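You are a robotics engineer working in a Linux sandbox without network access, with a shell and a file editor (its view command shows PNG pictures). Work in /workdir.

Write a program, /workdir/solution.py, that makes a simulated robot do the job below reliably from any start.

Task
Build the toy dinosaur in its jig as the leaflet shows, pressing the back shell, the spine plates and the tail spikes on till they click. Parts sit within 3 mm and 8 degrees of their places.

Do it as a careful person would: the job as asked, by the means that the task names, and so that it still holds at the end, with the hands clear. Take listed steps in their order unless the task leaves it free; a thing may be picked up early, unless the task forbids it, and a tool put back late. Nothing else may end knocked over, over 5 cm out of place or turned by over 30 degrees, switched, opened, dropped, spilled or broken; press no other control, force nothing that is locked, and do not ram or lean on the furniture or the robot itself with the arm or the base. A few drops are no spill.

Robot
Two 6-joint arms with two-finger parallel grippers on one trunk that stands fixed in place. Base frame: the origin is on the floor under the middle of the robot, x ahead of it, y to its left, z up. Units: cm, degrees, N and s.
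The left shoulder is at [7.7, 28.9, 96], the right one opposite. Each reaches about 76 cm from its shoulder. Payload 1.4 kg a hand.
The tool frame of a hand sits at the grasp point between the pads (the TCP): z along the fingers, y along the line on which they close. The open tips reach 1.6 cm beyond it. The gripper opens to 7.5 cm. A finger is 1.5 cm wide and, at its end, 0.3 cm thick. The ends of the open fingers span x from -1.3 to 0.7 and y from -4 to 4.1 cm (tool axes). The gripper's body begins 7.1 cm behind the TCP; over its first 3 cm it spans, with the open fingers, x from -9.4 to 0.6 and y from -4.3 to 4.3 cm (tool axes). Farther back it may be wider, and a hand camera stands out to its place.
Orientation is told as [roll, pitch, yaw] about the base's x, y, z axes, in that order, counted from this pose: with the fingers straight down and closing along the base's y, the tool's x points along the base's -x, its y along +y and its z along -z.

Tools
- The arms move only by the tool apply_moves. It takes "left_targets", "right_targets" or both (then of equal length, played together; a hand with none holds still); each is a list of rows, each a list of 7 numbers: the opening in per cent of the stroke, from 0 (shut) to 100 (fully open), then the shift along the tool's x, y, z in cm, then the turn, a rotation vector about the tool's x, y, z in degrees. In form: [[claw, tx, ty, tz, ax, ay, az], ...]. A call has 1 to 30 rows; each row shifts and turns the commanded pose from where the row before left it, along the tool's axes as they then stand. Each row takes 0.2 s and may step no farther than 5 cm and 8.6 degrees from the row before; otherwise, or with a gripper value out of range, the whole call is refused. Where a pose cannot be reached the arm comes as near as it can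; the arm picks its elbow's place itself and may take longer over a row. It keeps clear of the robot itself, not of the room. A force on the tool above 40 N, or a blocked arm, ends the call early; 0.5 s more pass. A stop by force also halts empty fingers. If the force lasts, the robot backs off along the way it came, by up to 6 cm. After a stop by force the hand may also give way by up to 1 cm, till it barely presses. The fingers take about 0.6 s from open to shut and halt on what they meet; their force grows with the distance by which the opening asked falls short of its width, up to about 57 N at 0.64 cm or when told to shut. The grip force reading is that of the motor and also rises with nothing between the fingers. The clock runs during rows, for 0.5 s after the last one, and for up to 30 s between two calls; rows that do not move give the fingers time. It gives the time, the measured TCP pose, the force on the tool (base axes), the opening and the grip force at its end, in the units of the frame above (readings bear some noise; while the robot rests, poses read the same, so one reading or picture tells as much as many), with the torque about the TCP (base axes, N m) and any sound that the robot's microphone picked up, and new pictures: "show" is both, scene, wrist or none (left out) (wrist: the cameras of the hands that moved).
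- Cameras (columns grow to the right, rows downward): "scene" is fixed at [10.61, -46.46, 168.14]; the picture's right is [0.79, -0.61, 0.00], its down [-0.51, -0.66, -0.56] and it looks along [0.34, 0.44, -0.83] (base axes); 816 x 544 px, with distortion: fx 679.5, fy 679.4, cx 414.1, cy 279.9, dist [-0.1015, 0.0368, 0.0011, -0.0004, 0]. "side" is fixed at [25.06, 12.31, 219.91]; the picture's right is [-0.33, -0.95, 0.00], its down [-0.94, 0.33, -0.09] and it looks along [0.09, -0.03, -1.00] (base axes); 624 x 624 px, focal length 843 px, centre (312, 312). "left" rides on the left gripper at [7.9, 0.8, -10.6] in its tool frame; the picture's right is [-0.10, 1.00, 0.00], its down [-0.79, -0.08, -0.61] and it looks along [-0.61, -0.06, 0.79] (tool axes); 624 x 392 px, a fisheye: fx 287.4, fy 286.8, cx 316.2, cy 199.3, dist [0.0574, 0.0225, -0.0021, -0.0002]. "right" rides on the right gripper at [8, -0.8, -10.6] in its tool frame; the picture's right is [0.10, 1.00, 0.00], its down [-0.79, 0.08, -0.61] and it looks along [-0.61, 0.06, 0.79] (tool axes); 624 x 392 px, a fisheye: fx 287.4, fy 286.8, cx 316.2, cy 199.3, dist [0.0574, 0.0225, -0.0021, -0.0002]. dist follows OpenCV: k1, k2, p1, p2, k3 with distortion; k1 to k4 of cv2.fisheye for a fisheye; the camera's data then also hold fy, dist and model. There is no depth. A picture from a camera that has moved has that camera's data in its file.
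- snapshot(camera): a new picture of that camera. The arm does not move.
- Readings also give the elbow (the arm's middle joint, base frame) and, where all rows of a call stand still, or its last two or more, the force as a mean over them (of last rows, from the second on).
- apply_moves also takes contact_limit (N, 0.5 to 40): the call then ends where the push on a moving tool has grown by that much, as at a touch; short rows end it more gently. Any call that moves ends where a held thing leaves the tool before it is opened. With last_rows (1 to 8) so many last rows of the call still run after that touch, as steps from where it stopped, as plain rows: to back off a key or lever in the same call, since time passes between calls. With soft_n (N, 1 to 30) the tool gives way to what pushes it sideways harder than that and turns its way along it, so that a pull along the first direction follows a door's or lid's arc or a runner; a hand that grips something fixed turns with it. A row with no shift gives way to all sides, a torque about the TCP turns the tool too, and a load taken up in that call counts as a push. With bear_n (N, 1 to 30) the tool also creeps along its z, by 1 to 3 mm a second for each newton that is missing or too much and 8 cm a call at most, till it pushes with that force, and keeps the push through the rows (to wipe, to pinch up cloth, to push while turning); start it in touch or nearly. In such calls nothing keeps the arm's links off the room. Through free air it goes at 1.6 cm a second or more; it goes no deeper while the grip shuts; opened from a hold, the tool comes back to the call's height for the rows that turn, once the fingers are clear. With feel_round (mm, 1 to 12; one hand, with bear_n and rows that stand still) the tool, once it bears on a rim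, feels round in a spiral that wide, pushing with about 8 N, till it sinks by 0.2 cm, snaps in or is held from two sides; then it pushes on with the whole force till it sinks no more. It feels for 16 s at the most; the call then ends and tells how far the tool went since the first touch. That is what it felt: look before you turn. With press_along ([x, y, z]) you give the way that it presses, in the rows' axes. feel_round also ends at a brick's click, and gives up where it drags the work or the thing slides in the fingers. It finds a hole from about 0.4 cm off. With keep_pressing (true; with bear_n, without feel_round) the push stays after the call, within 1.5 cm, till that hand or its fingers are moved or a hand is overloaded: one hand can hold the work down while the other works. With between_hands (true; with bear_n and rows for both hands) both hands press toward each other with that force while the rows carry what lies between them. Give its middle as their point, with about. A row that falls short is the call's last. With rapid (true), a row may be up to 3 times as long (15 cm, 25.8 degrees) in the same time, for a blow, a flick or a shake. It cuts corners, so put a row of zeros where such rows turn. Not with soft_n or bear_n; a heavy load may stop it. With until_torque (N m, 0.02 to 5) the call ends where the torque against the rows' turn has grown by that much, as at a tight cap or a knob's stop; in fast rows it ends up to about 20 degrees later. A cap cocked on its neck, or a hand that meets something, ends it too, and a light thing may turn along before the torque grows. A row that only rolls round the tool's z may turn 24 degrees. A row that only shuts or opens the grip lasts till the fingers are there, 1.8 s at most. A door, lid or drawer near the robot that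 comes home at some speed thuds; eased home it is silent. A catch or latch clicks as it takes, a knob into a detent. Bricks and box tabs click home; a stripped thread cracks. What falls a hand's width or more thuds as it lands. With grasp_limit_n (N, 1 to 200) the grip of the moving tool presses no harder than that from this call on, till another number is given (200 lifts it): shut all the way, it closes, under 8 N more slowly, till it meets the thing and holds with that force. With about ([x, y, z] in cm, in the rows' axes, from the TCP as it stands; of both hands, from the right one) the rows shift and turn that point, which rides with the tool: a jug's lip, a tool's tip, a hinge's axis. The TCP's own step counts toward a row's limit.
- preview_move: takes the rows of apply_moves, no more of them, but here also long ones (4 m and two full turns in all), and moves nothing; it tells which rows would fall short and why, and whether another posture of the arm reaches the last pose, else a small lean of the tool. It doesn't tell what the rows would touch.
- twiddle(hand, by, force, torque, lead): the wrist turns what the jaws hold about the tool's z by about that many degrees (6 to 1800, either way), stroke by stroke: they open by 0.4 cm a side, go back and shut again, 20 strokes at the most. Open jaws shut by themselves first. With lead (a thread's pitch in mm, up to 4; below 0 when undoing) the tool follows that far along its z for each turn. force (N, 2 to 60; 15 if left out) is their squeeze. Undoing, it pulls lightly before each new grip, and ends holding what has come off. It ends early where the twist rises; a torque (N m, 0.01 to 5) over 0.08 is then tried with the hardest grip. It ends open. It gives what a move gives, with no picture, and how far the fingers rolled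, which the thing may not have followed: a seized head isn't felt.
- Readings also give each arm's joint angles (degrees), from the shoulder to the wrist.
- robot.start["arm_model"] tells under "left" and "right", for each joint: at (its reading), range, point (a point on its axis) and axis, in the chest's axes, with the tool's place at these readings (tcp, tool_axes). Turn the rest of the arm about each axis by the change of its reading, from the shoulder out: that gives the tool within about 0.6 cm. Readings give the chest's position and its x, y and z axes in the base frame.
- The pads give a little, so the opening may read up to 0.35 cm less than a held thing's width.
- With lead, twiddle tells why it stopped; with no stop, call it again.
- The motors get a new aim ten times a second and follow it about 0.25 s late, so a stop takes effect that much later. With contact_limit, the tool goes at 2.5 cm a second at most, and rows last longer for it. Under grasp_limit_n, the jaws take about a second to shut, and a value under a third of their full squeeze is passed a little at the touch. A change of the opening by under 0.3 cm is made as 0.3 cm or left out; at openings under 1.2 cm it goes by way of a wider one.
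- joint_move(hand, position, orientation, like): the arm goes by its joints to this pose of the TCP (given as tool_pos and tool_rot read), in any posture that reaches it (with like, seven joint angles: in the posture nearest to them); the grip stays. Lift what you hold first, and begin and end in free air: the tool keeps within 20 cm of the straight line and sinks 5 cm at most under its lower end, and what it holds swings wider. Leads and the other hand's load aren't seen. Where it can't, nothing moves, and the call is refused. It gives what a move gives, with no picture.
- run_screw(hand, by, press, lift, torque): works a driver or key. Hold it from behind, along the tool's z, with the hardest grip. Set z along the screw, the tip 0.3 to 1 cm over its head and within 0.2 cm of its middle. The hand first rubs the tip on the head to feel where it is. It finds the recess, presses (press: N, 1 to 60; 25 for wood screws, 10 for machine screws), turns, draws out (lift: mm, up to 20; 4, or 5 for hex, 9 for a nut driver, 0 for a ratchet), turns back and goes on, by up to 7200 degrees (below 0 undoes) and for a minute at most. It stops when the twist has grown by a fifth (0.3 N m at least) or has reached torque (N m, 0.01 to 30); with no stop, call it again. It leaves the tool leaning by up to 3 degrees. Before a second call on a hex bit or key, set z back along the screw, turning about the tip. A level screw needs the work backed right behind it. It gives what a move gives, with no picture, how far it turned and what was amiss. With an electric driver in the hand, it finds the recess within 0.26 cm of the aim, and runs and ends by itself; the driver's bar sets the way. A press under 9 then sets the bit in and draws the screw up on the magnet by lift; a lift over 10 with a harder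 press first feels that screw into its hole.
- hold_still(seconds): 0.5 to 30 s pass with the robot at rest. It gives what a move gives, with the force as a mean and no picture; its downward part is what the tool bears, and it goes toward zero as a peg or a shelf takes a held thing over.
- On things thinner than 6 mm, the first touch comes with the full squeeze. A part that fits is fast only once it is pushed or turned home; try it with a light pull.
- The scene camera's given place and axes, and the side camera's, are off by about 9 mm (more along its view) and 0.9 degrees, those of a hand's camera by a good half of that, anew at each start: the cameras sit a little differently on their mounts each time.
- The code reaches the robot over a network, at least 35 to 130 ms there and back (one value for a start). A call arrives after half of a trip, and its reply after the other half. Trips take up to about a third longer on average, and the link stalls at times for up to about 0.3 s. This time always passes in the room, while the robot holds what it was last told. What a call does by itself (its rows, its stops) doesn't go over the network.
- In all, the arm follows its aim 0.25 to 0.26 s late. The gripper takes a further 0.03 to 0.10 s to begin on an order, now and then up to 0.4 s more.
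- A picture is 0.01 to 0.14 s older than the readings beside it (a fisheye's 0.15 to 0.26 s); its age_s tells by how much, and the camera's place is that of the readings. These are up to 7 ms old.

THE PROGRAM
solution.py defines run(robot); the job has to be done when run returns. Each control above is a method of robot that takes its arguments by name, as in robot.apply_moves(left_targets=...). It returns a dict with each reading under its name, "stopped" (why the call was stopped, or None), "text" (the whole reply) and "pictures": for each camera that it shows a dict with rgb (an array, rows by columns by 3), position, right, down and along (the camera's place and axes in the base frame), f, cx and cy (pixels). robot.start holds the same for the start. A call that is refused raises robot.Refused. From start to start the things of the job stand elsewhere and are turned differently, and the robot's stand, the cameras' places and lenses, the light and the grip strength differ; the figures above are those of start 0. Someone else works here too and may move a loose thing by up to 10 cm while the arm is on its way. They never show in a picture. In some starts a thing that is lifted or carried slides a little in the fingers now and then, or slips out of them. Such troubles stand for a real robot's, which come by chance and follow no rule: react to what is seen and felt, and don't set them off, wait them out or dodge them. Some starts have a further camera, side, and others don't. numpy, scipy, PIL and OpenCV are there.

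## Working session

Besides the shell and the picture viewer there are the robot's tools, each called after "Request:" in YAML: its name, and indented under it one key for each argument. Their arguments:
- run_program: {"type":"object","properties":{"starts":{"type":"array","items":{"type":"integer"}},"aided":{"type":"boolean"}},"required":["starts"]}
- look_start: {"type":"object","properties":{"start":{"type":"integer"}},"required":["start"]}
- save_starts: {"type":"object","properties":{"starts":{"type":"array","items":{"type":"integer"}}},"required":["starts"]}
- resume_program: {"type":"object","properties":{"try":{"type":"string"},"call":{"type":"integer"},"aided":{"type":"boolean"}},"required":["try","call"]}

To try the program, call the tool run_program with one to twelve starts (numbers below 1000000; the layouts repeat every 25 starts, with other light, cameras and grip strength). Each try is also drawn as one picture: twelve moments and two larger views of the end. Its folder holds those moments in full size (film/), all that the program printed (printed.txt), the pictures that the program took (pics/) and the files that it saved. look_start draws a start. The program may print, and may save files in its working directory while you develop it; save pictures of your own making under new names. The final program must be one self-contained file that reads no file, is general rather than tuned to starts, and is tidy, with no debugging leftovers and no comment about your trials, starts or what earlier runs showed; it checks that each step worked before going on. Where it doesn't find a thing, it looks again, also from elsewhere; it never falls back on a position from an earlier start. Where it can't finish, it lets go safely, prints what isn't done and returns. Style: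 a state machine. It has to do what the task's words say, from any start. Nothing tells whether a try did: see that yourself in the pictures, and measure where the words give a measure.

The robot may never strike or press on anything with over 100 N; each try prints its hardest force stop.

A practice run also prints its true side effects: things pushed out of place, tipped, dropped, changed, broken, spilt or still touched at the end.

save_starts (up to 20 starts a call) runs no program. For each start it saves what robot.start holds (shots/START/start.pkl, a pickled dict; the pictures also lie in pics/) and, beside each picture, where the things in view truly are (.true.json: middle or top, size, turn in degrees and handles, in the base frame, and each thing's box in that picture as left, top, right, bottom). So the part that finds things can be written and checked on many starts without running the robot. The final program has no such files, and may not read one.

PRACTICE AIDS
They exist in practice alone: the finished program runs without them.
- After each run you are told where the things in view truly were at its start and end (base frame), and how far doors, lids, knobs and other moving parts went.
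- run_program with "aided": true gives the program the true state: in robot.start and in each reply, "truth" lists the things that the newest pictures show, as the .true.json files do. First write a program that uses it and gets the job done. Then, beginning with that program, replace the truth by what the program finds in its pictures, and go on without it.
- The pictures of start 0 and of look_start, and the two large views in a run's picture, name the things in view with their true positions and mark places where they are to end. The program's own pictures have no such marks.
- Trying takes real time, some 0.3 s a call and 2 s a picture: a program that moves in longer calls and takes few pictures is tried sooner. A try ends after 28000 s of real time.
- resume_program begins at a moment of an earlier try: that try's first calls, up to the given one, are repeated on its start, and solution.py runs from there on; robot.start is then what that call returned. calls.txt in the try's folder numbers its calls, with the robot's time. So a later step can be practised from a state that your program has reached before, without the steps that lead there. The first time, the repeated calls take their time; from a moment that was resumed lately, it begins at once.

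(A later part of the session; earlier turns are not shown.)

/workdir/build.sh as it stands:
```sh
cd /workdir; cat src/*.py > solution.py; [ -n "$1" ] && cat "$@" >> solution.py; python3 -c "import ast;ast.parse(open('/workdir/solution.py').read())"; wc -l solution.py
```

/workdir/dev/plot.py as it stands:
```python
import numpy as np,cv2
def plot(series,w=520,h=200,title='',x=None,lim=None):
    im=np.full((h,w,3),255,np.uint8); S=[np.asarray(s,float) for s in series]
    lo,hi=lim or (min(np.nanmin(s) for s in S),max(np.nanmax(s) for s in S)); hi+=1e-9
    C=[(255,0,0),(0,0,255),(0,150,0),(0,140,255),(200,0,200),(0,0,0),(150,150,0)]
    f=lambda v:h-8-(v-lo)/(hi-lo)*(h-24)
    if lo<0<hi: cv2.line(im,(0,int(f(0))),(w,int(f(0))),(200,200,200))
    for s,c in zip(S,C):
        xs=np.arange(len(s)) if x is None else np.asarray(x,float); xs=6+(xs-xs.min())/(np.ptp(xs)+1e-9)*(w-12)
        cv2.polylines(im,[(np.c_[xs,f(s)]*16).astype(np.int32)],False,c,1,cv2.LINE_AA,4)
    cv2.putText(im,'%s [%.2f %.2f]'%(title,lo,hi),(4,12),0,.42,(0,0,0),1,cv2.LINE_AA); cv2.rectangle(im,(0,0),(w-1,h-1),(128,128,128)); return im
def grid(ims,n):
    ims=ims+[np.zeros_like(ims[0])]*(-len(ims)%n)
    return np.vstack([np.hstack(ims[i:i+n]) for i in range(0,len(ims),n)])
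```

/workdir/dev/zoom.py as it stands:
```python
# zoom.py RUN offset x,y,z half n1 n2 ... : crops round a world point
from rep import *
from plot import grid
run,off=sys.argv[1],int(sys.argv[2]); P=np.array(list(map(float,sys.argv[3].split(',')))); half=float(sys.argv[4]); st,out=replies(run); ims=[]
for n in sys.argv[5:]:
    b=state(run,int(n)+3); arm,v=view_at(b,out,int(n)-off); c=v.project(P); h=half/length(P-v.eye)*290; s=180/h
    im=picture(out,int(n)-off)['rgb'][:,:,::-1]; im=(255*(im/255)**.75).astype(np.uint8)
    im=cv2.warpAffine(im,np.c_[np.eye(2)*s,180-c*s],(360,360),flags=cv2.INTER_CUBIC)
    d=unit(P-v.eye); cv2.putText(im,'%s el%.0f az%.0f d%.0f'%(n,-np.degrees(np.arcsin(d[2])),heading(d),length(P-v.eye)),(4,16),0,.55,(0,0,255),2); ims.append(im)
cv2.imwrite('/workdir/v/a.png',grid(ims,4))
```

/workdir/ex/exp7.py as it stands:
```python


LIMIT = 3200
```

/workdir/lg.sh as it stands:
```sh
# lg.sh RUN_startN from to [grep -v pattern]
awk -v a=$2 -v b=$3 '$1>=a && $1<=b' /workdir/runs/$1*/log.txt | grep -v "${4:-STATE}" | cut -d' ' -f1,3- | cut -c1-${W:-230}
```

Request:
run_program:
  starts: [82]
  aided: true

```text
start 82: the program ran to its end; ended at 361 s after 239 calls; force stops 0; side effects: none; picture: runs/044_start82/film.png
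truly, at the start (base frame, cm): belly shell middle [51.5, 39.5, 74.1], turned -86.0 degrees; dinosaur leg middle [40.9, 43.9, 75.6], turned -9.0 degrees; dinosaur leg middle [40.6, 23.0, 75.6], turned 129.0 degrees; dinosaur leg middle [34.5, 47.1, 75.6], turned 27.0 degrees; dinosaur leg middle [37.9, 33.8, 75.6], turned 2.0 degrees; dinosaur head middle [44.7, -32.1, 73.9], turned 92.0 degrees; dinosaur tail middle [37.3, 1.5, 74.1], turned -129.0 degrees; back shell middle [61.5, 46.6, 74.9], turned -96.0 degrees; small spine plate middle [56.0, -16.0, 74.6], turned -90.0 degrees; medium spine plate middle [56.0, -26.0, 74.9], turned -90.0 degrees; large spine plate middle [61.5, -16.0, 75.2], turned -90.0 degrees; medium spine plate middle [56.0, -11.0, 74.9], turned -90.0 degrees; small spine plate middle [61.5, -11.0, 74.6], turned -90.0 degrees; medium spine plate middle [61.5, -21.0, 74.9], turned -90.0 degrees; small spine plate middle [56.0, -21.0, 74.6], turned -90.0 degrees; small spine plate middle [61.5, -26.0, 74.6], turned -90.0 degrees
truly, at the end (base frame, cm): belly shell middle [51.5, 39.5, 74.1], turned -86.0 degrees; dinosaur leg middle [40.9, 43.9, 75.6], turned -9.0 degrees; dinosaur leg middle [40.6, 23.0, 75.6], turned 129.0 degrees; dinosaur leg middle [34.5, 47.1, 75.6], turned 27.0 degrees; dinosaur leg middle [37.9, 33.8, 75.6], turned 2.0 degrees; dinosaur head middle [44.7, -32.1, 73.9], turned 92.0 degrees; dinosaur tail middle [37.3, 1.5, 74.1], turned -129.0 degrees; back shell middle [61.5, 46.6, 74.9], turned -96.0 degrees; small spine plate middle [56.0, -16.0, 74.6], turned -89.0 degrees; medium spine plate middle [56.0, -26.0, 74.9], turned -90.0 degrees; large spine plate middle [61.5, -16.0, 75.2], turned -90.0 degrees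; medium spine plate middle [56.0, -11.0, 74.9], turned -90.0 degrees; small spine plate middle [61.5, -11.0, 74.6], turned -90.0 degrees; medium spine plate middle [61.5, -21.0, 74.9], turned -90.0 degrees; small spine plate middle [56.0, -21.0, 74.6], turned -90.0 degrees; small spine plate middle [61.5, -26.0, 74.6], turned -90.0 degrees
Not done: belly shell, leg, leg, leg, leg, head, tail, back shell, small plate on the back, medium plate on the back, large plate on the back, medium plate on the back, small plate on the back, small plate on the head, medium plate on the tail, small plate on the tail, tail spike, tail spike, tail spike, tail spike
calls 239 pics 52 sim 361 cpu 34 wall 302
```

```bash
cd /workdir; W=200 bash lg.sh 044_start82 20 300 | grep -v "look#\|  lower\|held\|lifted\|belief" | head -50
```

```text
50   seated medium plate 0.86
50   seated small plate 0.91
50   seated small plate 0.87
50   seated medium plate 0.92
50   seated small plate 0.84
50   seated large plate 0.92
50   seated medium plate 0.86
50   seated small plate 0.89
50 missing []
50 SPIKES [array([-17.1, -35.3,   0.6]), array([-12. , -39.2,   0.6]), array([ -4.1, -35.9,   0.6]), array([ 13.4, -13.7,   0.6])]
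50 SHOVE spike right cost -10.9 [1.5 2.6 0. ] [[-0.0, 1.0, 0.0], [-0.0, 0.0, -1.0], [-18.57, -37.72, 1.84]]
65   at grasp [-0.7 -0.4 -0.1|-0.1 0.3 -0.0]
77 found [] missing ['spike']
80 found [('spike', array([-15.8, -34. ,   0.6]), np.float64(0.87))] missing []
80 SPIKES [array([-12. , -39.2,   0.6]), array([ -4.1, -35.9,   0.6]), array([ 13.4, -13.7,   0.6]), array([-15.8, -34. ,   0.6])]
80 SHOVE spike right cost -10.8 [1.5 2.6 0. ] [[-0.0, 1.0, 0.0], [-0.0, -0.0, -1.0], [-13.51, -41.66, 1.84]]
93   at grasp [-1.2 -0.1 0.1|0.3 0.1 -0.1]
105 found [] missing ['spike']
108 found [('spike', array([-11.5, -38.1,   0.6]), np.float64(0.74))] missing []
108 SPIKES [array([ -4.1, -35.9,   0.6]), array([ 13.4, -13.7,   0.6]), array([-15.8, -34. ,   0.6]), array([-11.5, -38.1,   0.6])]
108 SHOVE spike right cost -2.0 [0. 3. 0.] [[-1.0, 0.0, 0.0], [-0.0, 0.0, -1.0], [-4.14, -38.93, 1.84]]
124   at grasp [-0.3 0.2 -0.6|0.7 0.1 0.0]
136 found [] missing ['spike']
139 found [('spike', array([ -4.4, -34.8,   0.6]), np.float64(0.9))] missing []
139 SPIKES [array([ 13.4, -13.7,   0.6]), array([-15.8, -34. ,   0.6]), array([-11.5, -38.1,   0.6]), array([ -4.4, -34.8,   0.6])]
152   at grasp [-1.4 -0.5 0.1|0.5 0.4 0.0]
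154   width 0.4 of 0.5 force 58.4
155   grasp [-0.4 -0.3 0.7|-1.1 -1.0 1.5] glimpse [-0.3 0.0 0.5|-0.1 0.5 0.1]
167   EXAMINE 2 0.67 [0.4 -0.1 -0.7|0.1 -0.1 0.2] [0.66 0.65 0.62 0.65 0.64 0.62 0.66 0.64 0.62]
189   enter -1,3,9 6,4,0 > [0.3 0.1 -0.2|0.1 0.0 -0.2] 0 b-2 b-2 [0.3 0.1 -0.2|0.1 0.0 -0.2] 2.4
191   seat [0.3 -0.3 0.1|0.1 -0.0 -0.0] axes [-0.  1. -0.]
202 MISHAP the spike is not where it should be 
212 found [] missing ['spike']
215 found [] missing ['spike']
218 found [] missing ['spike']
222 found [] missing ['spike']
225 found [] missing ['spike']
229 found [] missing ['spike']
232 found [] missing ['spike']
235 found [] missing ['spike']
238 found [('spike', array([ 13.4, -13.9,   0.6]), np.float64(0.49))] missing []
238 SPIKES [array([-15.8, -34. ,   0.6]), array([-11.5, -38.1,   0.6]), array([ -4.4, -34.8,   0.6]), array([ 13.4, -13.9,   0.6])]
```

```bash
cd /workdir; W=200 bash lg.sh 044_start82 196 204; cd dev; python3 zoom.py 044_start82 0 13.4,-13.7,0.6 3 202 212 215 218 222 238
```

```text
199  look#199 0.58 [0.6 -0.2 -0.6|-0.1 -0.1 -0.0] | small plate 0.90 [0.4 -0.1 -0.1|-0.1 1.4 0.9]
202  look#202 0.84 [-0.7 -0.4 0.7|0.2 -0.3 0.1] | spike 0.32 [0.0 0.0 0.0|0.0 0.0 0.0]
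202 MISHAP the spike is not where it should be 
```

View /workdir/v/a.png

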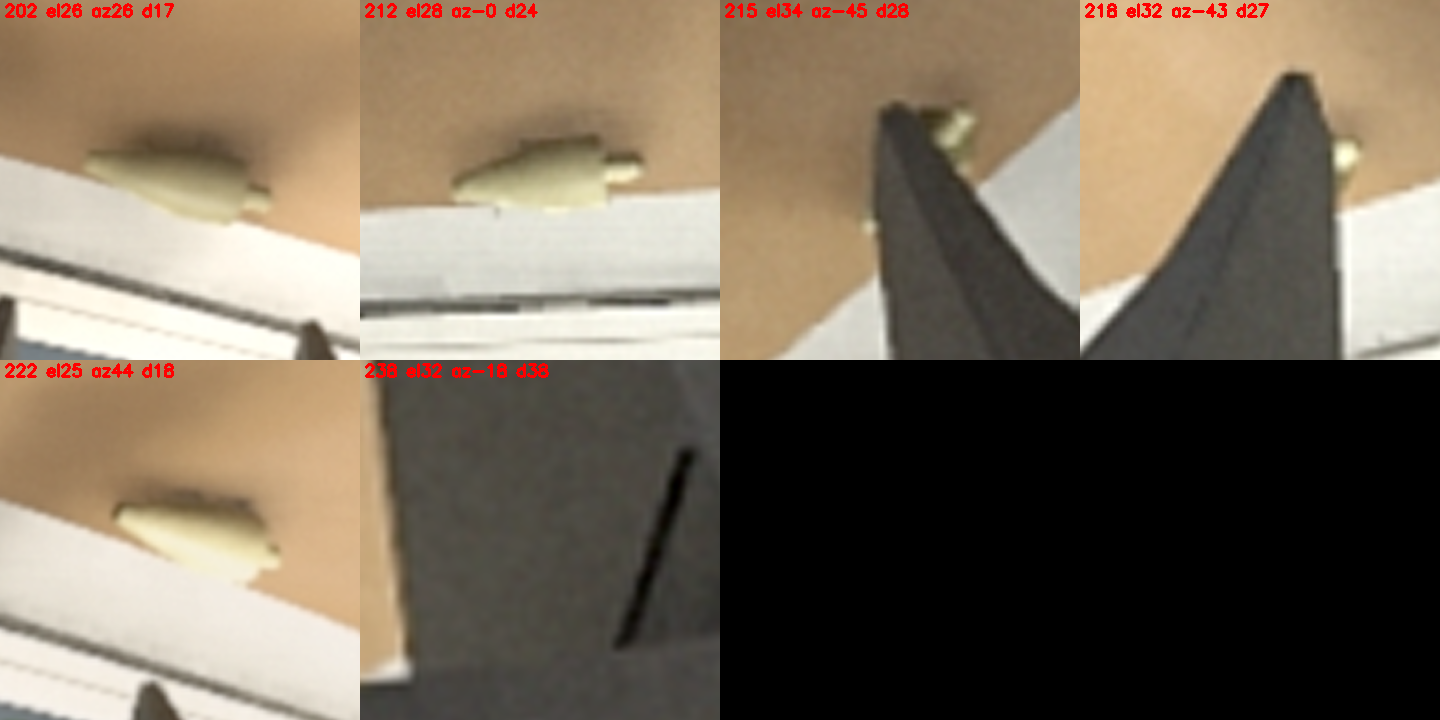

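```bash
cd /workdir; printf '\n\nLIMIT = 2800\n' > ex/exp7.py; bash build.sh ex/zlog.py ex/exp7.py; rm -rf /tmp/src_045; cp -r src /tmp/src_045
```

```text
2936 solution.py
```

Request:
run_program:
  starts: [85,86,87,88,89,90,91,92,93,94,95,96]
  aided: true

```text
start 85: the program ran to its end; ended at 2552 s after 1918 calls; force stops 0; side effects: none; picture: runs/045_start85/film.png
truly, at the start (base frame, cm): belly shell middle [37.0, 35.0, 74.1], turned -91.0 degrees; dinosaur leg middle [24.0, 18.8, 75.6], turned -63.0 degrees; dinosaur leg middle [45.2, 1.0, 75.6], turned -18.0 degrees; dinosaur leg middle [46.1, 16.0, 75.6], turned 79.0 degrees; dinosaur leg middle [23.5, 28.7, 75.6], turned -9.0 degrees; dinosaur head middle [20.8, -22.9, 74.1], turned 123.0 degrees; dinosaur tail middle [21.9, -8.5, 74.1], turned -126.0 degrees; back shell middle [48.0, 28.5, 74.9], turned -73.0 degrees; small spine plate middle [41.0, -31.0, 74.6], turned -90.0 degrees; medium spine plate middle [41.0, -41.0, 74.9], turned -90.0 degrees; large spine plate middle [46.5, -31.0, 75.2], turned -90.0 degrees; medium spine plate middle [41.0, -26.0, 74.9], turned -90.0 degrees; small spine plate middle [46.5, -26.0, 74.6], turned -90.0 degrees; medium spine plate middle [46.5, -36.0, 74.9], turned -90.0 degrees; small spine plate middle [41.0, -36.0, 74.6], turned -90.0 degrees; small spine plate middle [46.5, -41.0, 74.6], turned -90.0 degrees
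truly, at the end (base frame, cm): belly shell middle [36.0, -0.1, 77.3], turned -90.0 degrees; dinosaur leg middle [32.6, -3.4, 76.7], turned 91.0 degrees; dinosaur leg middle [39.3, 3.1, 76.6], turned -90.0 degrees; dinosaur leg middle [32.6, 3.0, 76.6], turned 93.0 degrees; dinosaur leg middle [39.3, -3.3, 76.6], turned -91.0 degrees; dinosaur head middle [36.0, 10.3, 78.4], turned -90.0 degrees; dinosaur tail middle [36.0, -12.7, 78.3], turned -89.0 degrees; back shell middle [36.0, -0.1, 80.2], turned -90.0 degrees; small spine plate middle [36.0, 4.7, 82.5], turned -88.0 degrees; medium spine plate middle [36.0, -2.5, 83.2], turned 91.0 degrees; large spine plate middle [36.0, -0.1, 83.5], turned -91.0 degrees; medium spine plate middle [36.0, 2.3, 83.2], turned -91.0 degrees; small spine plate middle [36.0, 8.5, 80.3], turned 91.0 degrees; medium spine plate middle [35.9, -8.5, 80.5], turned 91.0 degrees; small spine plate middle [36.0, -4.9, 82.5], turned -89.0 degrees; small spine plate middle [35.9, -11.2, 79.8], turned 91.0 degrees
The dinosaur is built.
calls 1918 pics 252 sim 2552 cpu 447 wall 3848

start 86: the program ran to its end; ended at 2436 s after 1782 calls; force stops 0; side effects: none; picture: runs/045_start86/film.png
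truly, at the start (base frame, cm): belly shell middle [24.8, 22.1, 74.1], turned -78.0 degrees; dinosaur leg middle [36.2, 39.7, 75.6], turned -87.0 degrees; dinosaur leg middle [19.0, 37.9, 75.6], turned 31.0 degrees; dinosaur leg middle [49.1, 13.4, 75.6], turned 125.0 degrees; dinosaur leg middle [46.3, 24.0, 75.6], turned -111.0 degrees; dinosaur head middle [28.3, -21.8, 74.1], turned -104.0 degrees; dinosaur tail middle [25.2, -1.1, 74.1], turned -111.0 degrees; back shell middle [47.9, 36.4, 74.9], turned -103.0 degrees; small spine plate middle [41.0, -21.0, 74.6], turned -90.0 degrees; medium spine plate middle [41.0, -31.0, 74.9], turned -90.0 degrees; large spine plate middle [46.5, -21.0, 75.2], turned -90.0 degrees; medium spine plate middle [41.0, -16.0, 74.9], turned -90.0 degrees; small spine plate middle [46.5, -16.0, 74.6], turned -90.0 degrees; medium spine plate middle [46.5, -26.0, 74.9], turned -90.0 degrees; small spine plate middle [41.0, -26.0, 74.6], turned -90.0 degrees; small spine plate middle [46.5, -31.0, 74.6], turned -90.0 degrees
truly, at the end (base frame, cm): belly shell middle [36.0, 9.6, 77.3], turned -91.0 degrees; dinosaur leg middle [39.3, 12.8, 76.7], turned -90.0 degrees; dinosaur leg middle [39.2, 6.4, 76.6], turned -89.0 degrees; dinosaur leg middle [32.7, 12.9, 76.6], turned 89.0 degrees; dinosaur leg middle [32.6, 6.5, 76.6], turned 89.0 degrees; dinosaur head middle [36.1, 20.0, 78.4], turned -90.0 degrees; dinosaur tail middle [35.9, -3.0, 78.3], turned -90.0 degrees; back shell middle [36.0, 9.6, 80.2], turned 89.0 degrees; small spine plate middle [35.9, 4.8, 82.5], turned -89.0 degrees; medium spine plate middle [36.0, 12.0, 83.2], turned 91.0 degrees; large spine plate middle [36.0, 9.6, 83.5], turned -91.0 degrees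; medium spine plate middle [35.9, 7.2, 83.2], turned -89.0 degrees; small spine plate middle [36.1, 18.2, 80.3], turned -91.0 degrees; medium spine plate middle [35.9, 1.2, 80.5], turned 90.0 degrees; small spine plate middle [36.0, 14.4, 82.5], turned 89.0 degrees; small spine plate middle [35.9, -1.5, 79.8], turned 91.0 degrees
The dinosaur is built.
calls 1782 pics 227 sim 2436 cpu 441 wall 3854

start 87: the program ran to its end; ended at 2432 s after 2027 calls; force stops 0; side effects: none; picture: runs/045_start87/film.png
truly, at the start (base frame, cm): belly shell middle [46.5, 34.5, 74.1], turned -86.0 degrees; dinosaur leg middle [33.6, 32.4, 75.6], turned 5.0 degrees; dinosaur leg middle [38.5, 41.4, 75.6], turned -104.0 degrees; dinosaur leg middle [37.9, 51.3, 73.1], turned -179.0 degrees; dinosaur leg middle [33.8, 18.7, 75.6], turned -141.0 degrees; dinosaur head middle [65.9, -24.3, 73.3], turned -16.0 degrees; dinosaur tail middle [34.8, -3.2, 74.1], turned -87.0 degrees; back shell middle [65.1, 35.4, 74.2], turned 162.0 degrees; small spine plate middle [51.0, -21.0, 74.6], turned -90.0 degrees; medium spine plate middle [51.0, -31.0, 74.9], turned -90.0 degrees; large spine plate middle [56.5, -21.0, 75.2], turned -90.0 degrees; medium spine plate middle [51.0, -16.0, 74.9], turned -90.0 degrees; small spine plate middle [56.5, -16.0, 74.6], turned -90.0 degrees; medium spine plate middle [56.5, -26.0, 74.9], turned -90.0 degrees; small spine plate middle [51.0, -26.0, 74.6], turned -90.0 degrees; small spine plate middle [56.5, -31.0, 74.6], turned -90.0 degrees
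truly, at the end (base frame, cm): belly shell middle [46.1, 9.7, 77.3], turned -90.0 degrees; dinosaur leg middle [42.8, 12.9, 76.6], turned 90.0 degrees; dinosaur leg middle [49.4, 6.5, 76.7], turned -91.0 degrees; dinosaur leg middle [42.8, 6.4, 76.6], turned 91.0 degrees; dinosaur leg middle [49.4, 12.9, 76.7], turned -92.0 degrees; dinosaur head middle [46.1, 20.1, 78.4], turned -90.0 degrees; dinosaur tail middle [46.2, -2.8, 78.3], turned -90.0 degrees; back shell middle [46.1, 9.7, 80.2], turned 90.0 degrees; small spine plate middle [46.1, 14.5, 82.5], turned -91.0 degrees; medium spine plate middle [46.1, 7.3, 83.2], turned 90.0 degrees; large spine plate middle [46.1, 9.7, 83.5], turned -87.0 degrees; medium spine plate middle [46.1, 12.1, 83.2], turned -90.0 degrees; small spine plate middle [46.2, -1.4, 79.8], turned -89.0 degrees; medium spine plate middle [46.2, 1.3, 80.5], turned -90.0 degrees; small spine plate middle [46.1, 4.9, 82.5], turned -89.0 degrees; small spine plate middle [46.1, 18.2, 80.3], turned 90.0 degrees
The dinosaur is built.
calls 2027 pics 260 sim 2432 cpu 449 wall 4020

start 88: the program ran to its end; ended at 2256 s after 1688 calls; force stops 1, the hardest at 40 N; side effects: none; picture: runs/045_start88/film.png
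truly, at the start (base frame, cm): belly shell middle [25.0, -0.3, 74.1], turned 86.0 degrees; dinosaur leg middle [26.5, -12.9, 75.6], turned -86.0 degrees; dinosaur leg middle [45.1, 14.2, 75.6], turned -85.0 degrees; dinosaur leg middle [29.0, 26.9, 73.1], turned 157.0 degrees; dinosaur leg middle [66.1, 7.2, 74.8], turned 56.0 degrees; dinosaur head middle [27.0, -44.2, 74.1], turned 54.0 degrees; dinosaur tail middle [31.7, -31.0, 74.1], turned 82.0 degrees; back shell middle [51.0, 10.5, 74.9], turned -93.0 degrees; small spine plate middle [46.0, -46.0, 74.6], turned -90.0 degrees; medium spine plate middle [46.0, -56.0, 74.9], turned -90.0 degrees; large spine plate middle [51.5, -46.0, 75.2], turned -90.0 degrees; medium spine plate middle [46.0, -41.0, 74.9], turned -90.0 degrees; small spine plate middle [51.5, -41.0, 74.6], turned -90.0 degrees; medium spine plate middle [51.5, -51.0, 74.9], turned -90.0 degrees; small spine plate middle [46.0, -51.0, 74.6], turned -90.0 degrees; small spine plate middle [51.5, -56.0, 74.6], turned -90.0 degrees
truly, at the end (base frame, cm): belly shell middle [41.1, -15.1, 77.3], turned 91.0 degrees; dinosaur leg middle [44.3, -11.9, 76.7], turned -89.0 degrees; dinosaur leg middle [37.7, -18.4, 76.6], turned 89.0 degrees; dinosaur leg middle [44.4, -18.3, 76.7], turned -90.0 degrees; dinosaur leg middle [37.7, -12.0, 76.6], turned 90.0 degrees; dinosaur head middle [41.0, -4.8, 78.4], turned -90.0 degrees; dinosaur tail middle [41.1, -27.6, 78.3], turned -90.0 degrees; back shell middle [41.1, -15.1, 80.2], turned -90.0 degrees; small spine plate middle [41.0, -10.3, 82.5], turned 93.0 degrees; medium spine plate middle [41.1, -17.5, 83.2], turned -90.0 degrees; large spine plate middle [41.1, -15.1, 83.5], turned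 91.0 degrees; medium spine plate middle [41.0, -12.7, 83.2], turned -90.0 degrees; small spine plate middle [41.0, -6.6, 80.4], turned 92.0 degrees; medium spine plate middle [41.1, -23.5, 80.5], turned -90.0 degrees; small spine plate middle [41.1, -19.9, 82.5], turned -86.0 degrees; small spine plate middle [41.1, -26.2, 79.8], turned 92.0 degrees
The dinosaur is built.
calls 1688 pics 220 sim 2256 cpu 341 wall 3280

start 89: the program ran to its end; ended at 2051 s after 1662 calls; force stops 0; side effects: none; picture: runs/045_start89/film.png
truly, at the start (base frame, cm): belly shell middle [39.6, 44.6, 74.1], turned -78.0 degrees; dinosaur leg middle [26.5, 44.9, 75.6], turned 2.0 degrees; dinosaur leg middle [41.8, 60.1, 74.8], turned -132.0 degrees; dinosaur leg middle [64.3, 36.4, 74.8], turned -94.0 degrees; dinosaur leg middle [27.4, 28.4, 75.6], turned -148.0 degrees; dinosaur head middle [30.6, -23.1, 74.1], turned -103.0 degrees; dinosaur tail middle [24.7, 5.0, 74.1], turned 94.0 degrees; back shell middle [52.2, 43.7, 74.9], turned 80.0 degrees; small spine plate middle [46.0, -16.0, 74.6], turned -90.0 degrees; medium spine plate middle [46.0, -26.0, 74.9], turned -90.0 degrees; large spine plate middle [51.5, -16.0, 75.2], turned -90.0 degrees; medium spine plate middle [46.0, -11.0, 74.9], turned -90.0 degrees; small spine plate middle [51.5, -11.0, 74.6], turned -90.0 degrees; medium spine plate middle [51.5, -21.0, 74.9], turned -90.0 degrees; small spine plate middle [46.0, -21.0, 74.6], turned -90.0 degrees; small spine plate middle [51.5, -26.0, 74.6], turned -90.0 degrees
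truly, at the end (base frame, cm): belly shell middle [41.1, 14.9, 77.3], turned -90.0 degrees; dinosaur leg middle [44.4, 18.0, 76.7], turned -92.0 degrees; dinosaur leg middle [37.7, 11.6, 76.6], turned 91.0 degrees; dinosaur leg middle [44.4, 11.6, 76.7], turned -92.0 degrees; dinosaur leg middle [37.7, 18.0, 76.6], turned 90.0 degrees; dinosaur head middle [41.1, 25.2, 78.4], turned -90.0 degrees; dinosaur tail middle [41.1, 2.3, 78.3], turned -90.0 degrees; back shell middle [41.1, 14.9, 80.2], turned 90.0 degrees; small spine plate middle [41.0, 19.7, 82.5], turned -88.0 degrees; medium spine plate middle [41.1, 12.5, 83.2], turned -90.0 degrees; large spine plate middle [41.1, 14.9, 83.5], turned -92.0 degrees; medium spine plate middle [41.1, 17.3, 83.2], turned -90.0 degrees; small spine plate middle [41.1, 23.4, 80.3], turned -89.0 degrees; medium spine plate middle [41.1, 6.4, 80.5], turned 91.0 degrees; small spine plate middle [41.1, 10.1, 82.5], turned -89.0 degrees; small spine plate middle [41.1, 3.7, 79.8], turned -89.0 degrees
The dinosaur is built.
calls 1662 pics 220 sim 2051 cpu 344 wall 3278

start 90: the program ran to its end; ended at 2736 s after 2164 calls; force stops 0; side effects: none; picture: runs/045_start90/film.png
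truly, at the start (base frame, cm): belly shell middle [47.2, 39.6, 74.1], turned -98.0 degrees; dinosaur leg middle [44.6, 51.6, 74.8], turned 67.0 degrees; dinosaur leg middle [27.8, 45.0, 74.8], turned 90.0 degrees; dinosaur leg middle [29.9, 31.0, 75.6], turned 35.0 degrees; dinosaur leg middle [36.3, 22.8, 75.6], turned -126.0 degrees; dinosaur head middle [30.3, -26.0, 74.1], turned -92.0 degrees; dinosaur tail middle [29.8, -2.1, 74.1], turned 75.0 degrees; back shell middle [64.4, 34.2, 74.2], turned 139.0 degrees; small spine plate middle [51.0, -21.0, 74.6], turned -90.0 degrees; medium spine plate middle [51.0, -31.0, 74.9], turned -90.0 degrees; large spine plate middle [56.5, -21.0, 75.2], turned -90.0 degrees; medium spine plate middle [51.0, -16.0, 74.9], turned -90.0 degrees; small spine plate middle [56.5, -16.0, 74.6], turned -90.0 degrees; medium spine plate middle [56.5, -26.0, 74.9], turned -90.0 degrees; small spine plate middle [51.0, -26.0, 74.6], turned -90.0 degrees; small spine plate middle [56.5, -31.0, 74.6], turned -90.0 degrees
truly, at the end (base frame, cm): belly shell middle [46.1, 9.6, 77.3], turned -90.0 degrees; dinosaur leg middle [42.8, 6.4, 76.6], turned 90.0 degrees; dinosaur leg middle [49.4, 6.5, 76.6], turned -89.0 degrees; dinosaur leg middle [42.8, 12.9, 76.6], turned 88.0 degrees; dinosaur leg middle [49.4, 12.9, 76.7], turned -90.0 degrees; dinosaur head middle [46.1, 20.1, 78.4], turned -91.0 degrees; dinosaur tail middle [46.2, -2.9, 78.3], turned -90.0 degrees; back shell middle [46.1, 9.6, 80.2], turned 90.0 degrees; small spine plate middle [46.1, 4.8, 82.5], turned -89.0 degrees; medium spine plate middle [46.1, 12.0, 83.2], turned -89.0 degrees; large spine plate middle [46.1, 9.6, 83.5], turned -90.0 degrees;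 medium spine plate middle [46.1, 7.2, 83.2], turned -90.0 degrees; small spine plate middle [46.1, 18.2, 80.3], turned -91.0 degrees; medium spine plate middle [46.2, 1.2, 80.5], turned -89.0 degrees; small spine plate middle [46.1, 14.4, 82.5], turned -90.0 degrees; small spine plate middle [46.2, -1.5, 79.8], turned -88.0 degrees
The dinosaur is built.
calls 2164 pics 289 sim 2736 cpu 415 wall 4080

start 91: the program ran to its end; ended at 2440 s after 2005 calls; force stops 0; side effects: none; picture: runs/045_start91/film.png
truly, at the start (base frame, cm): belly shell middle [43.9, 49.7, 74.1], turned 90.0 degrees; dinosaur leg middle [29.6, 53.2, 75.6], turned 74.0 degrees; dinosaur leg middle [32.6, 28.6, 75.6], turned -106.0 degrees; dinosaur leg middle [69.0, 40.6, 74.8], turned -73.0 degrees; dinosaur leg middle [33.1, 20.7, 75.6], turned 98.0 degrees; dinosaur head middle [30.5, -5.9, 74.1], turned 106.0 degrees; dinosaur tail middle [31.7, 6.2, 74.1], turned 45.0 degrees; back shell middle [60.8, 51.7, 74.9], turned 159.0 degrees; small spine plate middle [51.0, -11.0, 74.6], turned -90.0 degrees; medium spine plate middle [51.0, -21.0, 74.9], turned -90.0 degrees; large spine plate middle [56.5, -11.0, 75.2], turned -90.0 degrees; medium spine plate middle [51.0, -6.0, 74.9], turned -90.0 degrees; small spine plate middle [56.5, -6.0, 74.6], turned -90.0 degrees; medium spine plate middle [56.5, -16.0, 74.9], turned -90.0 degrees; small spine plate middle [51.0, -16.0, 74.6], turned -90.0 degrees; small spine plate middle [56.5, -21.0, 74.6], turned -90.0 degrees
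truly, at the end (base frame, cm): belly shell middle [45.9, 19.9, 77.3], turned 89.0 degrees; dinosaur leg middle [42.7, 23.1, 76.6], turned 90.0 degrees; dinosaur leg middle [49.3, 23.0, 76.6], turned -91.0 degrees; dinosaur leg middle [49.2, 16.6, 76.6], turned -93.0 degrees; dinosaur leg middle [42.6, 16.7, 76.6], turned 89.0 degrees; dinosaur head middle [46.1, 30.3, 78.4], turned -91.0 degrees; dinosaur tail middle [45.9, 7.3, 78.3], turned -89.0 degrees; back shell middle [45.9, 19.9, 80.2], turned 89.0 degrees; small spine plate middle [46.0, 24.7, 82.5], turned -91.0 degrees; medium spine plate middle [45.8, 11.4, 80.5], turned -89.0 degrees; large spine plate middle [45.9, 19.9, 83.5], turned 89.0 degrees; medium spine plate middle [46.0, 22.3, 83.2], turned -91.0 degrees; small spine plate middle [45.9, 8.7, 79.8], turned -89.0 degrees; medium spine plate middle [45.9, 17.5, 83.2], turned -92.0 degrees; small spine plate middle [45.9, 15.1, 82.5], turned -91.0 degrees; small spine plate middle [46.0, 28.5, 80.3], turned -90.0 degrees
The dinosaur is built.
calls 2005 pics 260 sim 2440 cpu 518 wall 4028

start 92: the program ran to its end; ended at 3416 s after 2694 calls; force stops 0; side effects: none; picture: runs/045_start92/film.png
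truly, at the start (base frame, cm): belly shell middle [51.5, 34.5, 74.1], turned -86.0 degrees; dinosaur leg middle [37.9, 18.5, 75.6], turned -113.0 degrees; dinosaur leg middle [48.7, 53.8, 74.8], turned -27.0 degrees; dinosaur leg middle [40.2, 27.6, 75.6], turned 169.0 degrees; dinosaur leg middle [69.6, 32.5, 74.8], turned -46.0 degrees; dinosaur head middle [42.4, -34.5, 74.1], turned -57.0 degrees; dinosaur tail middle [36.3, 1.6, 74.1], turned -107.0 degrees; back shell middle [68.9, 41.8, 74.3], turned -35.0 degrees; small spine plate middle [56.0, -21.0, 74.6], turned -90.0 degrees; medium spine plate middle [56.0, -31.0, 74.9], turned -90.0 degrees; large spine plate middle [61.5, -21.0, 75.2], turned -90.0 degrees; medium spine plate middle [56.0, -16.0, 74.9], turned -90.0 degrees; small spine plate middle [61.5, -16.0, 74.6], turned -90.0 degrees; medium spine plate middle [61.5, -26.0, 74.9], turned -90.0 degrees; small spine plate middle [56.0, -26.0, 74.6], turned -90.0 degrees; small spine plate middle [61.5, -31.0, 74.6], turned -90.0 degrees
truly, at the end (base frame, cm): belly shell middle [51.1, 9.6, 77.3], turned -90.0 degrees; dinosaur leg middle [54.4, 12.9, 76.7], turned -90.0 degrees; dinosaur leg middle [47.7, 6.5, 76.7], turned 87.0 degrees; dinosaur leg middle [47.8, 12.9, 76.7], turned 88.0 degrees; dinosaur leg middle [54.4, 6.5, 76.7], turned -90.0 degrees; dinosaur head middle [51.2, 20.0, 78.4], turned -91.0 degrees; dinosaur tail middle [51.2, -3.1, 78.3], turned -90.0 degrees; back shell middle [51.1, 9.6, 80.2], turned 90.0 degrees; small spine plate middle [51.1, 4.8, 82.5], turned -89.0 degrees; medium spine plate middle [51.1, 12.0, 83.2], turned 91.0 degrees; large spine plate middle [51.1, 9.6, 83.5], turned -87.0 degrees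; medium spine plate middle [51.1, 7.2, 83.2], turned -91.0 degrees; small spine plate middle [51.2, -1.6, 79.8], turned -90.0 degrees; medium spine plate middle [51.1, 1.1, 80.5], turned -88.0 degrees; small spine plate middle [51.1, 14.4, 82.5], turned -91.0 degrees; small spine plate middle [51.2, 18.2, 80.3], turned -91.0 degrees
Not done: tail spike, tail spike
calls 2694 pics 368 sim 3416 cpu 660 wall 4583

start 93: the program ran to its end; ended at 2147 s after 1567 calls; force stops 0; side effects: none; picture: runs/045_start93/film.png
truly, at the start (base frame, cm): belly shell middle [48.4, 9.7, 74.1], turned 86.0 degrees; dinosaur leg middle [38.1, 34.0, 75.6], turned 9.0 degrees; dinosaur leg middle [17.3, 46.0, 74.8], turned 1.0 degrees; dinosaur leg middle [23.8, 19.4, 75.6], turned 31.0 degrees; dinosaur leg middle [30.7, 31.1, 75.6], turned -114.0 degrees; dinosaur head middle [34.8, -37.9, 73.9], turned -130.0 degrees; dinosaur tail middle [24.8, -3.2, 74.1], turned -87.0 degrees; back shell middle [50.7, 35.9, 74.9], turned -30.0 degrees; small spine plate middle [41.0, -21.0, 74.6], turned -90.0 degrees; medium spine plate middle [41.0, -31.0, 74.9], turned -90.0 degrees; large spine plate middle [46.5, -21.0, 75.2], turned -90.0 degrees; medium spine plate middle [41.0, -16.0, 74.9], turned -90.0 degrees; small spine plate middle [46.5, -16.0, 74.6], turned -90.0 degrees; medium spine plate middle [46.5, -26.0, 74.9], turned -90.0 degrees; small spine plate middle [41.0, -26.0, 74.6], turned -90.0 degrees; small spine plate middle [46.5, -31.0, 74.6], turned -90.0 degrees
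truly, at the end (base frame, cm): belly shell middle [36.1, 9.9, 77.3], turned 90.0 degrees; dinosaur leg middle [32.7, 13.0, 76.7], turned 93.0 degrees; dinosaur leg middle [39.4, 6.6, 76.7], turned -91.0 degrees; dinosaur leg middle [32.8, 6.6, 76.7], turned 94.0 degrees; dinosaur leg middle [39.3, 13.0, 76.7], turned -90.0 degrees; dinosaur head middle [36.0, 20.2, 78.4], turned -89.0 degrees; dinosaur tail middle [36.2, -2.6, 78.3], turned -90.0 degrees; back shell middle [36.1, 9.9, 80.2], turned -90.0 degrees; small spine plate middle [36.0, 14.7, 82.5], turned -89.0 degrees; medium spine plate middle [36.1, 12.3, 83.2], turned 90.0 degrees; large spine plate middle [36.1, 9.9, 83.5], turned -90.0 degrees; medium spine plate middle [36.1, 7.5, 83.2], turned -90.0 degrees; small spine plate middle [36.0, 18.4, 80.4], turned -89.0 degrees; medium spine plate middle [36.2, 1.5, 80.5], turned 91.0 degrees; small spine plate middle [36.1, 5.1, 82.5], turned -90.0 degrees; small spine plate middle [36.2, -1.2, 79.8], turned 90.0 degrees
Not done: tail spike, tail spike
calls 1567 pics 190 sim 2147 cpu 290 wall 2884

start 94: the program ran to its end; ended at 2525 s after 1883 calls; force stops 0; side effects: none; picture: runs/045_start94/film.png
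truly, at the start (base frame, cm): belly shell middle [35.7, 58.8, 74.1], turned -107.0 degrees; dinosaur leg middle [27.0, 30.7, 75.6], turned 137.0 degrees; dinosaur leg middle [21.4, 22.6, 75.6], turned -125.0 degrees; dinosaur leg middle [36.9, 43.4, 75.6], turned -123.0 degrees; dinosaur leg middle [49.4, 21.0, 75.6], turned 23.0 degrees; dinosaur head middle [65.5, -17.2, 73.3], turned 121.0 degrees; dinosaur tail middle [21.6, 4.5, 74.1], turned -113.0 degrees; back shell middle [56.3, 50.5, 74.1], turned -111.0 degrees; small spine plate middle [41.0, -11.0, 74.6], turned -90.0 degrees; medium spine plate middle [41.0, -21.0, 74.9], turned -90.0 degrees; large spine plate middle [46.5, -11.0, 75.2], turned -90.0 degrees; medium spine plate middle [41.0, -6.0, 74.9], turned -90.0 degrees; small spine plate middle [46.5, -6.0, 74.6], turned -90.0 degrees; medium spine plate middle [46.5, -16.0, 74.9], turned -90.0 degrees; small spine plate middle [41.0, -16.0, 74.6], turned -90.0 degrees; small spine plate middle [46.5, -21.0, 74.6], turned -90.0 degrees
truly, at the end (base frame, cm): belly shell middle [36.0, 19.7, 77.3], turned 90.0 degrees; dinosaur leg middle [32.7, 16.4, 76.6], turned 93.0 degrees; dinosaur leg middle [39.3, 16.5, 76.7], turned -91.0 degrees; dinosaur leg middle [39.3, 22.9, 76.7], turned -91.0 degrees; dinosaur leg middle [32.7, 22.9, 76.6], turned 90.0 degrees; dinosaur head middle [36.0, 30.1, 78.4], turned -90.0 degrees; dinosaur tail middle [36.1, 7.2, 78.3], turned -90.0 degrees; back shell middle [36.0, 19.7, 80.2], turned -90.0 degrees; small spine plate middle [36.0, 24.5, 82.5], turned 90.0 degrees; medium spine plate middle [36.0, 17.3, 83.2], turned -89.0 degrees; large spine plate middle [36.0, 19.7, 83.5], turned -90.0 degrees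; medium spine plate middle [36.0, 22.1, 83.2], turned 89.0 degrees; small spine plate middle [36.0, 28.3, 80.3], turned -90.0 degrees; medium spine plate middle [36.1, 11.3, 80.5], turned -89.0 degrees; small spine plate middle [36.0, 14.9, 82.5], turned -90.0 degrees; small spine plate middle [36.1, 8.6, 79.8], turned 91.0 degrees
The dinosaur is built.
calls 1883 pics 235 sim 2525 cpu 483 wall 3893

start 95: the program ran to its end; ended at 2186 s after 1699 calls; force stops 0; side effects: none; picture: runs/045_start95/film.png
truly, at the start (base frame, cm): belly shell middle [23.8, 49.2, 74.1], turned -146.0 degrees; dinosaur leg middle [19.6, 22.6, 75.6], turned 66.0 degrees; dinosaur leg middle [33.6, 55.3, 75.6], turned 180.0 degrees; dinosaur leg middle [27.6, 37.9, 75.6], turned -175.0 degrees; dinosaur leg middle [57.4, 43.9, 74.8], turned -174.0 degrees; dinosaur head middle [26.5, -24.0, 74.1], turned 153.0 degrees; dinosaur tail middle [24.8, 6.8, 74.1], turned -87.0 degrees; back shell middle [40.2, 44.4, 74.9], turned 41.0 degrees; small spine plate middle [41.0, -11.0, 74.6], turned -90.0 degrees; medium spine plate middle [41.0, -21.0, 74.9], turned -90.0 degrees; large spine plate middle [46.5, -11.0, 75.2], turned -90.0 degrees; medium spine plate middle [41.0, -6.0, 74.9], turned -90.0 degrees; small spine plate middle [46.5, -6.0, 74.6], turned -90.0 degrees; medium spine plate middle [46.5, -16.0, 74.9], turned -90.0 degrees; small spine plate middle [41.0, -16.0, 74.6], turned -90.0 degrees; small spine plate middle [46.5, -21.0, 74.6], turned -90.0 degrees
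truly, at the end (base frame, cm): belly shell middle [36.0, 19.9, 77.3], turned -90.0 degrees; dinosaur leg middle [39.3, 16.6, 76.7], turned -92.0 degrees; dinosaur leg middle [32.7, 23.0, 76.7], turned 93.0 degrees; dinosaur leg middle [39.3, 23.0, 76.7], turned -91.0 degrees; dinosaur leg middle [32.7, 16.6, 76.7], turned 93.0 degrees; dinosaur head middle [36.0, 30.2, 78.4], turned -90.0 degrees; dinosaur tail middle [36.0, 7.3, 78.3], turned -90.0 degrees; back shell middle [36.0, 19.9, 80.2], turned 90.0 degrees; small spine plate middle [35.9, 24.7, 82.5], turned -90.0 degrees; medium spine plate middle [36.0, 17.5, 83.2], turned -89.0 degrees; large spine plate middle [36.0, 19.9, 83.5], turned -88.0 degrees; medium spine plate middle [36.0, 22.3, 83.2], turned -90.0 degrees; small spine plate middle [36.0, 15.1, 82.5], turned -89.0 degrees; medium spine plate middle [36.0, 11.5, 80.5], turned -90.0 degrees; small spine plate middle [36.0, 28.4, 80.3], turned -87.0 degrees; small spine plate middle [36.0, 8.8, 79.8], turned 91.0 degrees
The dinosaur is built.
calls 1699 pics 222 sim 2186 cpu 423 wall 3530

start 96: the program ran to its end; ended at 3554 s after 2801 calls; force stops 0; side effects: none; picture: runs/045_start96/film.png
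truly, at the start (base frame, cm): belly shell middle [51.5, 34.5, 74.1], turned -86.0 degrees; dinosaur leg middle [44.9, 28.9, 75.6], turned 43.0 degrees; dinosaur leg middle [45.0, 51.4, 73.1], turned -179.0 degrees; dinosaur leg middle [58.0, 46.2, 75.6], turned -166.0 degrees; dinosaur leg middle [34.5, 24.9, 75.6], turned -161.0 degrees; dinosaur head middle [52.6, -39.6, 73.8], turned -89.0 degrees; dinosaur tail middle [62.2, -6.2, 74.1], turned -98.0 degrees; back shell middle [64.7, 35.1, 74.9], turned 73.0 degrees; small spine plate middle [56.0, -21.0, 74.6], turned -90.0 degrees; medium spine plate middle [56.0, -31.0, 74.9], turned -90.0 degrees; large spine plate middle [61.5, -21.0, 75.2], turned -90.0 degrees; medium spine plate middle [56.0, -16.0, 74.9], turned -90.0 degrees; small spine plate middle [61.5, -16.0, 74.6], turned -90.0 degrees; medium spine plate middle [61.5, -26.0, 74.9], turned -90.0 degrees; small spine plate middle [56.0, -26.0, 74.6], turned -90.0 degrees; small spine plate middle [61.5, -31.0, 74.6], turned -90.0 degrees
truly, at the end (base frame, cm): belly shell middle [51.0, 9.7, 77.3], turned 90.0 degrees; dinosaur leg middle [47.7, 12.9, 76.7], turned 90.0 degrees; dinosaur leg middle [54.4, 6.5, 76.6], turned -91.0 degrees; dinosaur leg middle [47.7, 6.5, 76.7], turned 90.0 degrees; dinosaur leg middle [54.3, 12.9, 76.6], turned -90.0 degrees; dinosaur head middle [51.1, 20.1, 78.4], turned -91.0 degrees; dinosaur tail middle [50.9, -2.8, 78.3], turned -91.0 degrees; back shell middle [51.0, 9.7, 80.2], turned 90.0 degrees; small spine plate middle [51.0, 14.5, 82.5], turned -91.0 degrees; medium spine plate middle [51.0, 7.3, 83.2], turned -90.0 degrees; large spine plate middle [51.0, 9.7, 83.5], turned -90.0 degrees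; medium spine plate middle [51.0, 12.1, 83.2], turned -90.0 degrees; small spine plate middle [50.9, -1.4, 79.8], turned -91.0 degrees; medium spine plate middle [50.9, 1.3, 80.5], turned -89.0 degrees; small spine plate middle [51.0, 4.9, 82.5], turned -91.0 degrees; small spine plate middle [51.1, 18.2, 80.3], turned 91.0 degrees
ne 2872, in call
    if self.n > globals().get('LIMIT', 4500): raise RuntimeError('call limit')
                                              ^^^^^^^^^^^^^^^^^^^^^^^^^^^^^^^^
RuntimeError: call limit

calls 2801 pics 388 sim 3554 cpu 574 wall 4794
```

```bash
cd /workdir; for s in 85 86 87 88 89 90 91 92 93 94 95 96; do echo "$s: spikes from $(grep -m1 'PLAN tail spike' runs/045_start$s/log.txt | cut -d' ' -f1) $(grep 'MISHAP\|SHOVE\|STRAIGHTEN' runs/045_start$s/log.txt | cut -d' ' -f1,4-9 | cut -c1-36 | head -14 | tr '\n' ';')"; done
```

```text
85: spikes from 1368 625 the arm found no way ;792 the arm found no way ;1637 the fingers missed the spike ;1652 the spike is not where it;1686 the fingers missed the spike ;1698 spike right cost 0.4 [0. 3.;1747 the spike slipped out ;1817 the spike lies otherwise than i;
86: spikes from 1370 631 the arm found no way ;1132 the arm found no way ;
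87: spikes from 1488 1787 the fingers missed the spike ;
88: spikes from 1300 80 the belly has slid in the;1115 stopped in row 1 (right hand):;
89: spikes from 1253 
90: spikes from 1740 86 the belly has slid in the;
91: spikes from 1491 
92: spikes from 2037 712 the back slipped out ;1020 the medium plate has slid in;1366 the medium plate has slid in;2206 the spike has slid in the;
93: spikes from 1112 877 the arm found no way ;1234 the spike lies otherwise than i;1398 the arm found no way ;1413 the arm found no way ;1428 the arm found no way ;1442 the arm found no way ;1457 the arm found no way ;1472 the arm found no way ;1487 the arm found no way ;1502 the arm found no way ;1517 the arm found no way ;1531 the arm found no way ;1546 the arm found no way ;1560 the arm found no way ;
94: spikes from 1293 56 the belly is not where it;
95: spikes from 1179 1515 stopped in row 1 (right hand):;1525 the spike is not where it;1530 spike left cost inf [3. 0.;
96: spikes from 2410 404 the leg has slid in the;1805 the small plate does not go;
```

```bash
cd /workdir; n=$(grep -m1 'PLAN tail spike' runs/045_start93/log.txt | cut -d' ' -f1); W=170 bash lg.sh 045_start93 $n 3000 | grep -v "look#\|  lower\|held\|lifted\|belief\|at grasp\|  grasp\|width" | head -50
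```

```text
1112 PLAN tail spike right cost 14.2 from [ 14.4 -34.1   0.6] to None [ -2.5 -43.2   0.6]  [[0.0, 1.0, 0.0], [0.97, 0.0, 0.26], [-1.24, 0.0, 0.49]]
1152   down [-0.3 -0.2 0.5|0.3 0.0 0.1]
1159 PLAN tail spike right cost 9.3 from [ -2.  -44.    0.6] to tail spike [-0.  0.  0.]  [[0.0, 1.0, 0.0], [0.87, 0.0, -0.5], [-1.11, 0.0, 1.56]]
1191   EXAMINE 2 0.56 [0.0 -0.2 0.3|0.2 0.9 -0.6] [0.57 0.58 0.56 0.57 0.57 0.29 0.2  0.15 0.23]
1214   enter 1,3,9 -6,-1,-8 > [1.7 2.0 -0.3|0.5 -1.2 0.3] -46 b-3 b-3 [1.7 2.0 -0.3|0.5 -1.2 0.3] 4.4
1216   seat [0.6 1.3 1.1|0.7 -1.4 -0.1] axes [ 0.2  1.  -0. ]
1219   ! apply_moves None snap 
1219   press 17 [-3.6 -4.8 -6.7|-1.4 1.1 -0.7] [0.8, 0.1, 14.4] ['snap']
1231 PLAN tail spike right cost 10.3 from [ 14.4 -50.5  -0.2] to tail spike [ 0. -0.  0.]  [[0.0, -1.0, 0.0], [0.87, 0.0, -0.5], [-1.11, 0.0, 1.56]]
1234 MISHAP the spike lies otherwise than it seemed 
1240 PLAN tail spike right cost 14.9 from [ 14.5 -50.6  -0.2] to None [-10.5 -33.    0.6]  [[0.0, -1.0, 0.0], [0.99, 0.0, 0.13], [-1.27, 0.0, 0.65]]
1273   down [-1.0 0.9 -0.5|-0.1 0.1 0.1]
1280 PLAN tail spike right cost 9.6 from [-10.6 -32.    0.6] to tail spike [ 0. -0.  0.]  [[0.0, 1.0, 0.0], [0.87, 0.0, -0.5], [-1.11, 0.0, 1.56]]
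1313   EXAMINE 2 0.55 [0.3 -0.1 0.0|0.2 1.2 -0.4] [0.54 0.53 0.53 0.54 0.56 0.18 0.28 0.14 0.14]
1333   enter -1,-2,12 1,-1,1 > [-0.1 1.3 0.1|0.6 -0.4 0.3] -37 b1 b1 [-0.1 1.3 0.1|0.6 -0.4 0.3] 6.1
1335   seat [0.8 3.0 1.5|0.8 -0.5 0.4] axes [ 0.2  1.  -0. ]
1338   ! apply_moves None snap 
1338   press 17 [-2.0 -4.1 -5.4|-1.3 0.9 -0.7] [0.6, -1.0, 14.4] ['snap']
1350 PLAN tail spike right cost 18.4 from [ 18.1 -42.9  -0.2] to None [-10.5 -25.    0.6] rough [[-0.07, -0.96, 0.27], [0.99, -0.05, 0.09], [-1.27, 0.06, 0.7]]
1386   down [-0.2 0.2 -2.0|-0.0 0.3 0.5]
1394 found [] missing ['spike']
1398   ! apply_moves None None 
1398 MISHAP the arm found no way 
1409 found [] missing ['spike']
1413   ! apply_moves None None 
1413 MISHAP the arm found no way 
1424 found [] missing ['spike']
1428   ! apply_moves None None 
1428 MISHAP the arm found no way 
1438 found [] missing ['spike']
1442   ! apply_moves None None 
1442 MISHAP the arm found no way 
1453 found [] missing ['spike']
1457   ! apply_moves None None 
1457 MISHAP the arm found no way 
1468 found [] missing ['spike']
1472   ! apply_moves None None 
1472 MISHAP the arm found no way 
1483 found [] missing ['spike']
1487   ! apply_moves None None 
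1487 MISHAP the arm found no way 
1498 found [] missing ['spike']
1502   ! apply_moves None None 
1502 MISHAP the arm found no way 
1513 found [] missing ['spike']
1517   ! apply_moves None None 
1517 MISHAP the arm found no way 
1527 found [] missing ['spike']
1531   ! apply_moves None None 
1531 MISHAP the arm found no way 
```

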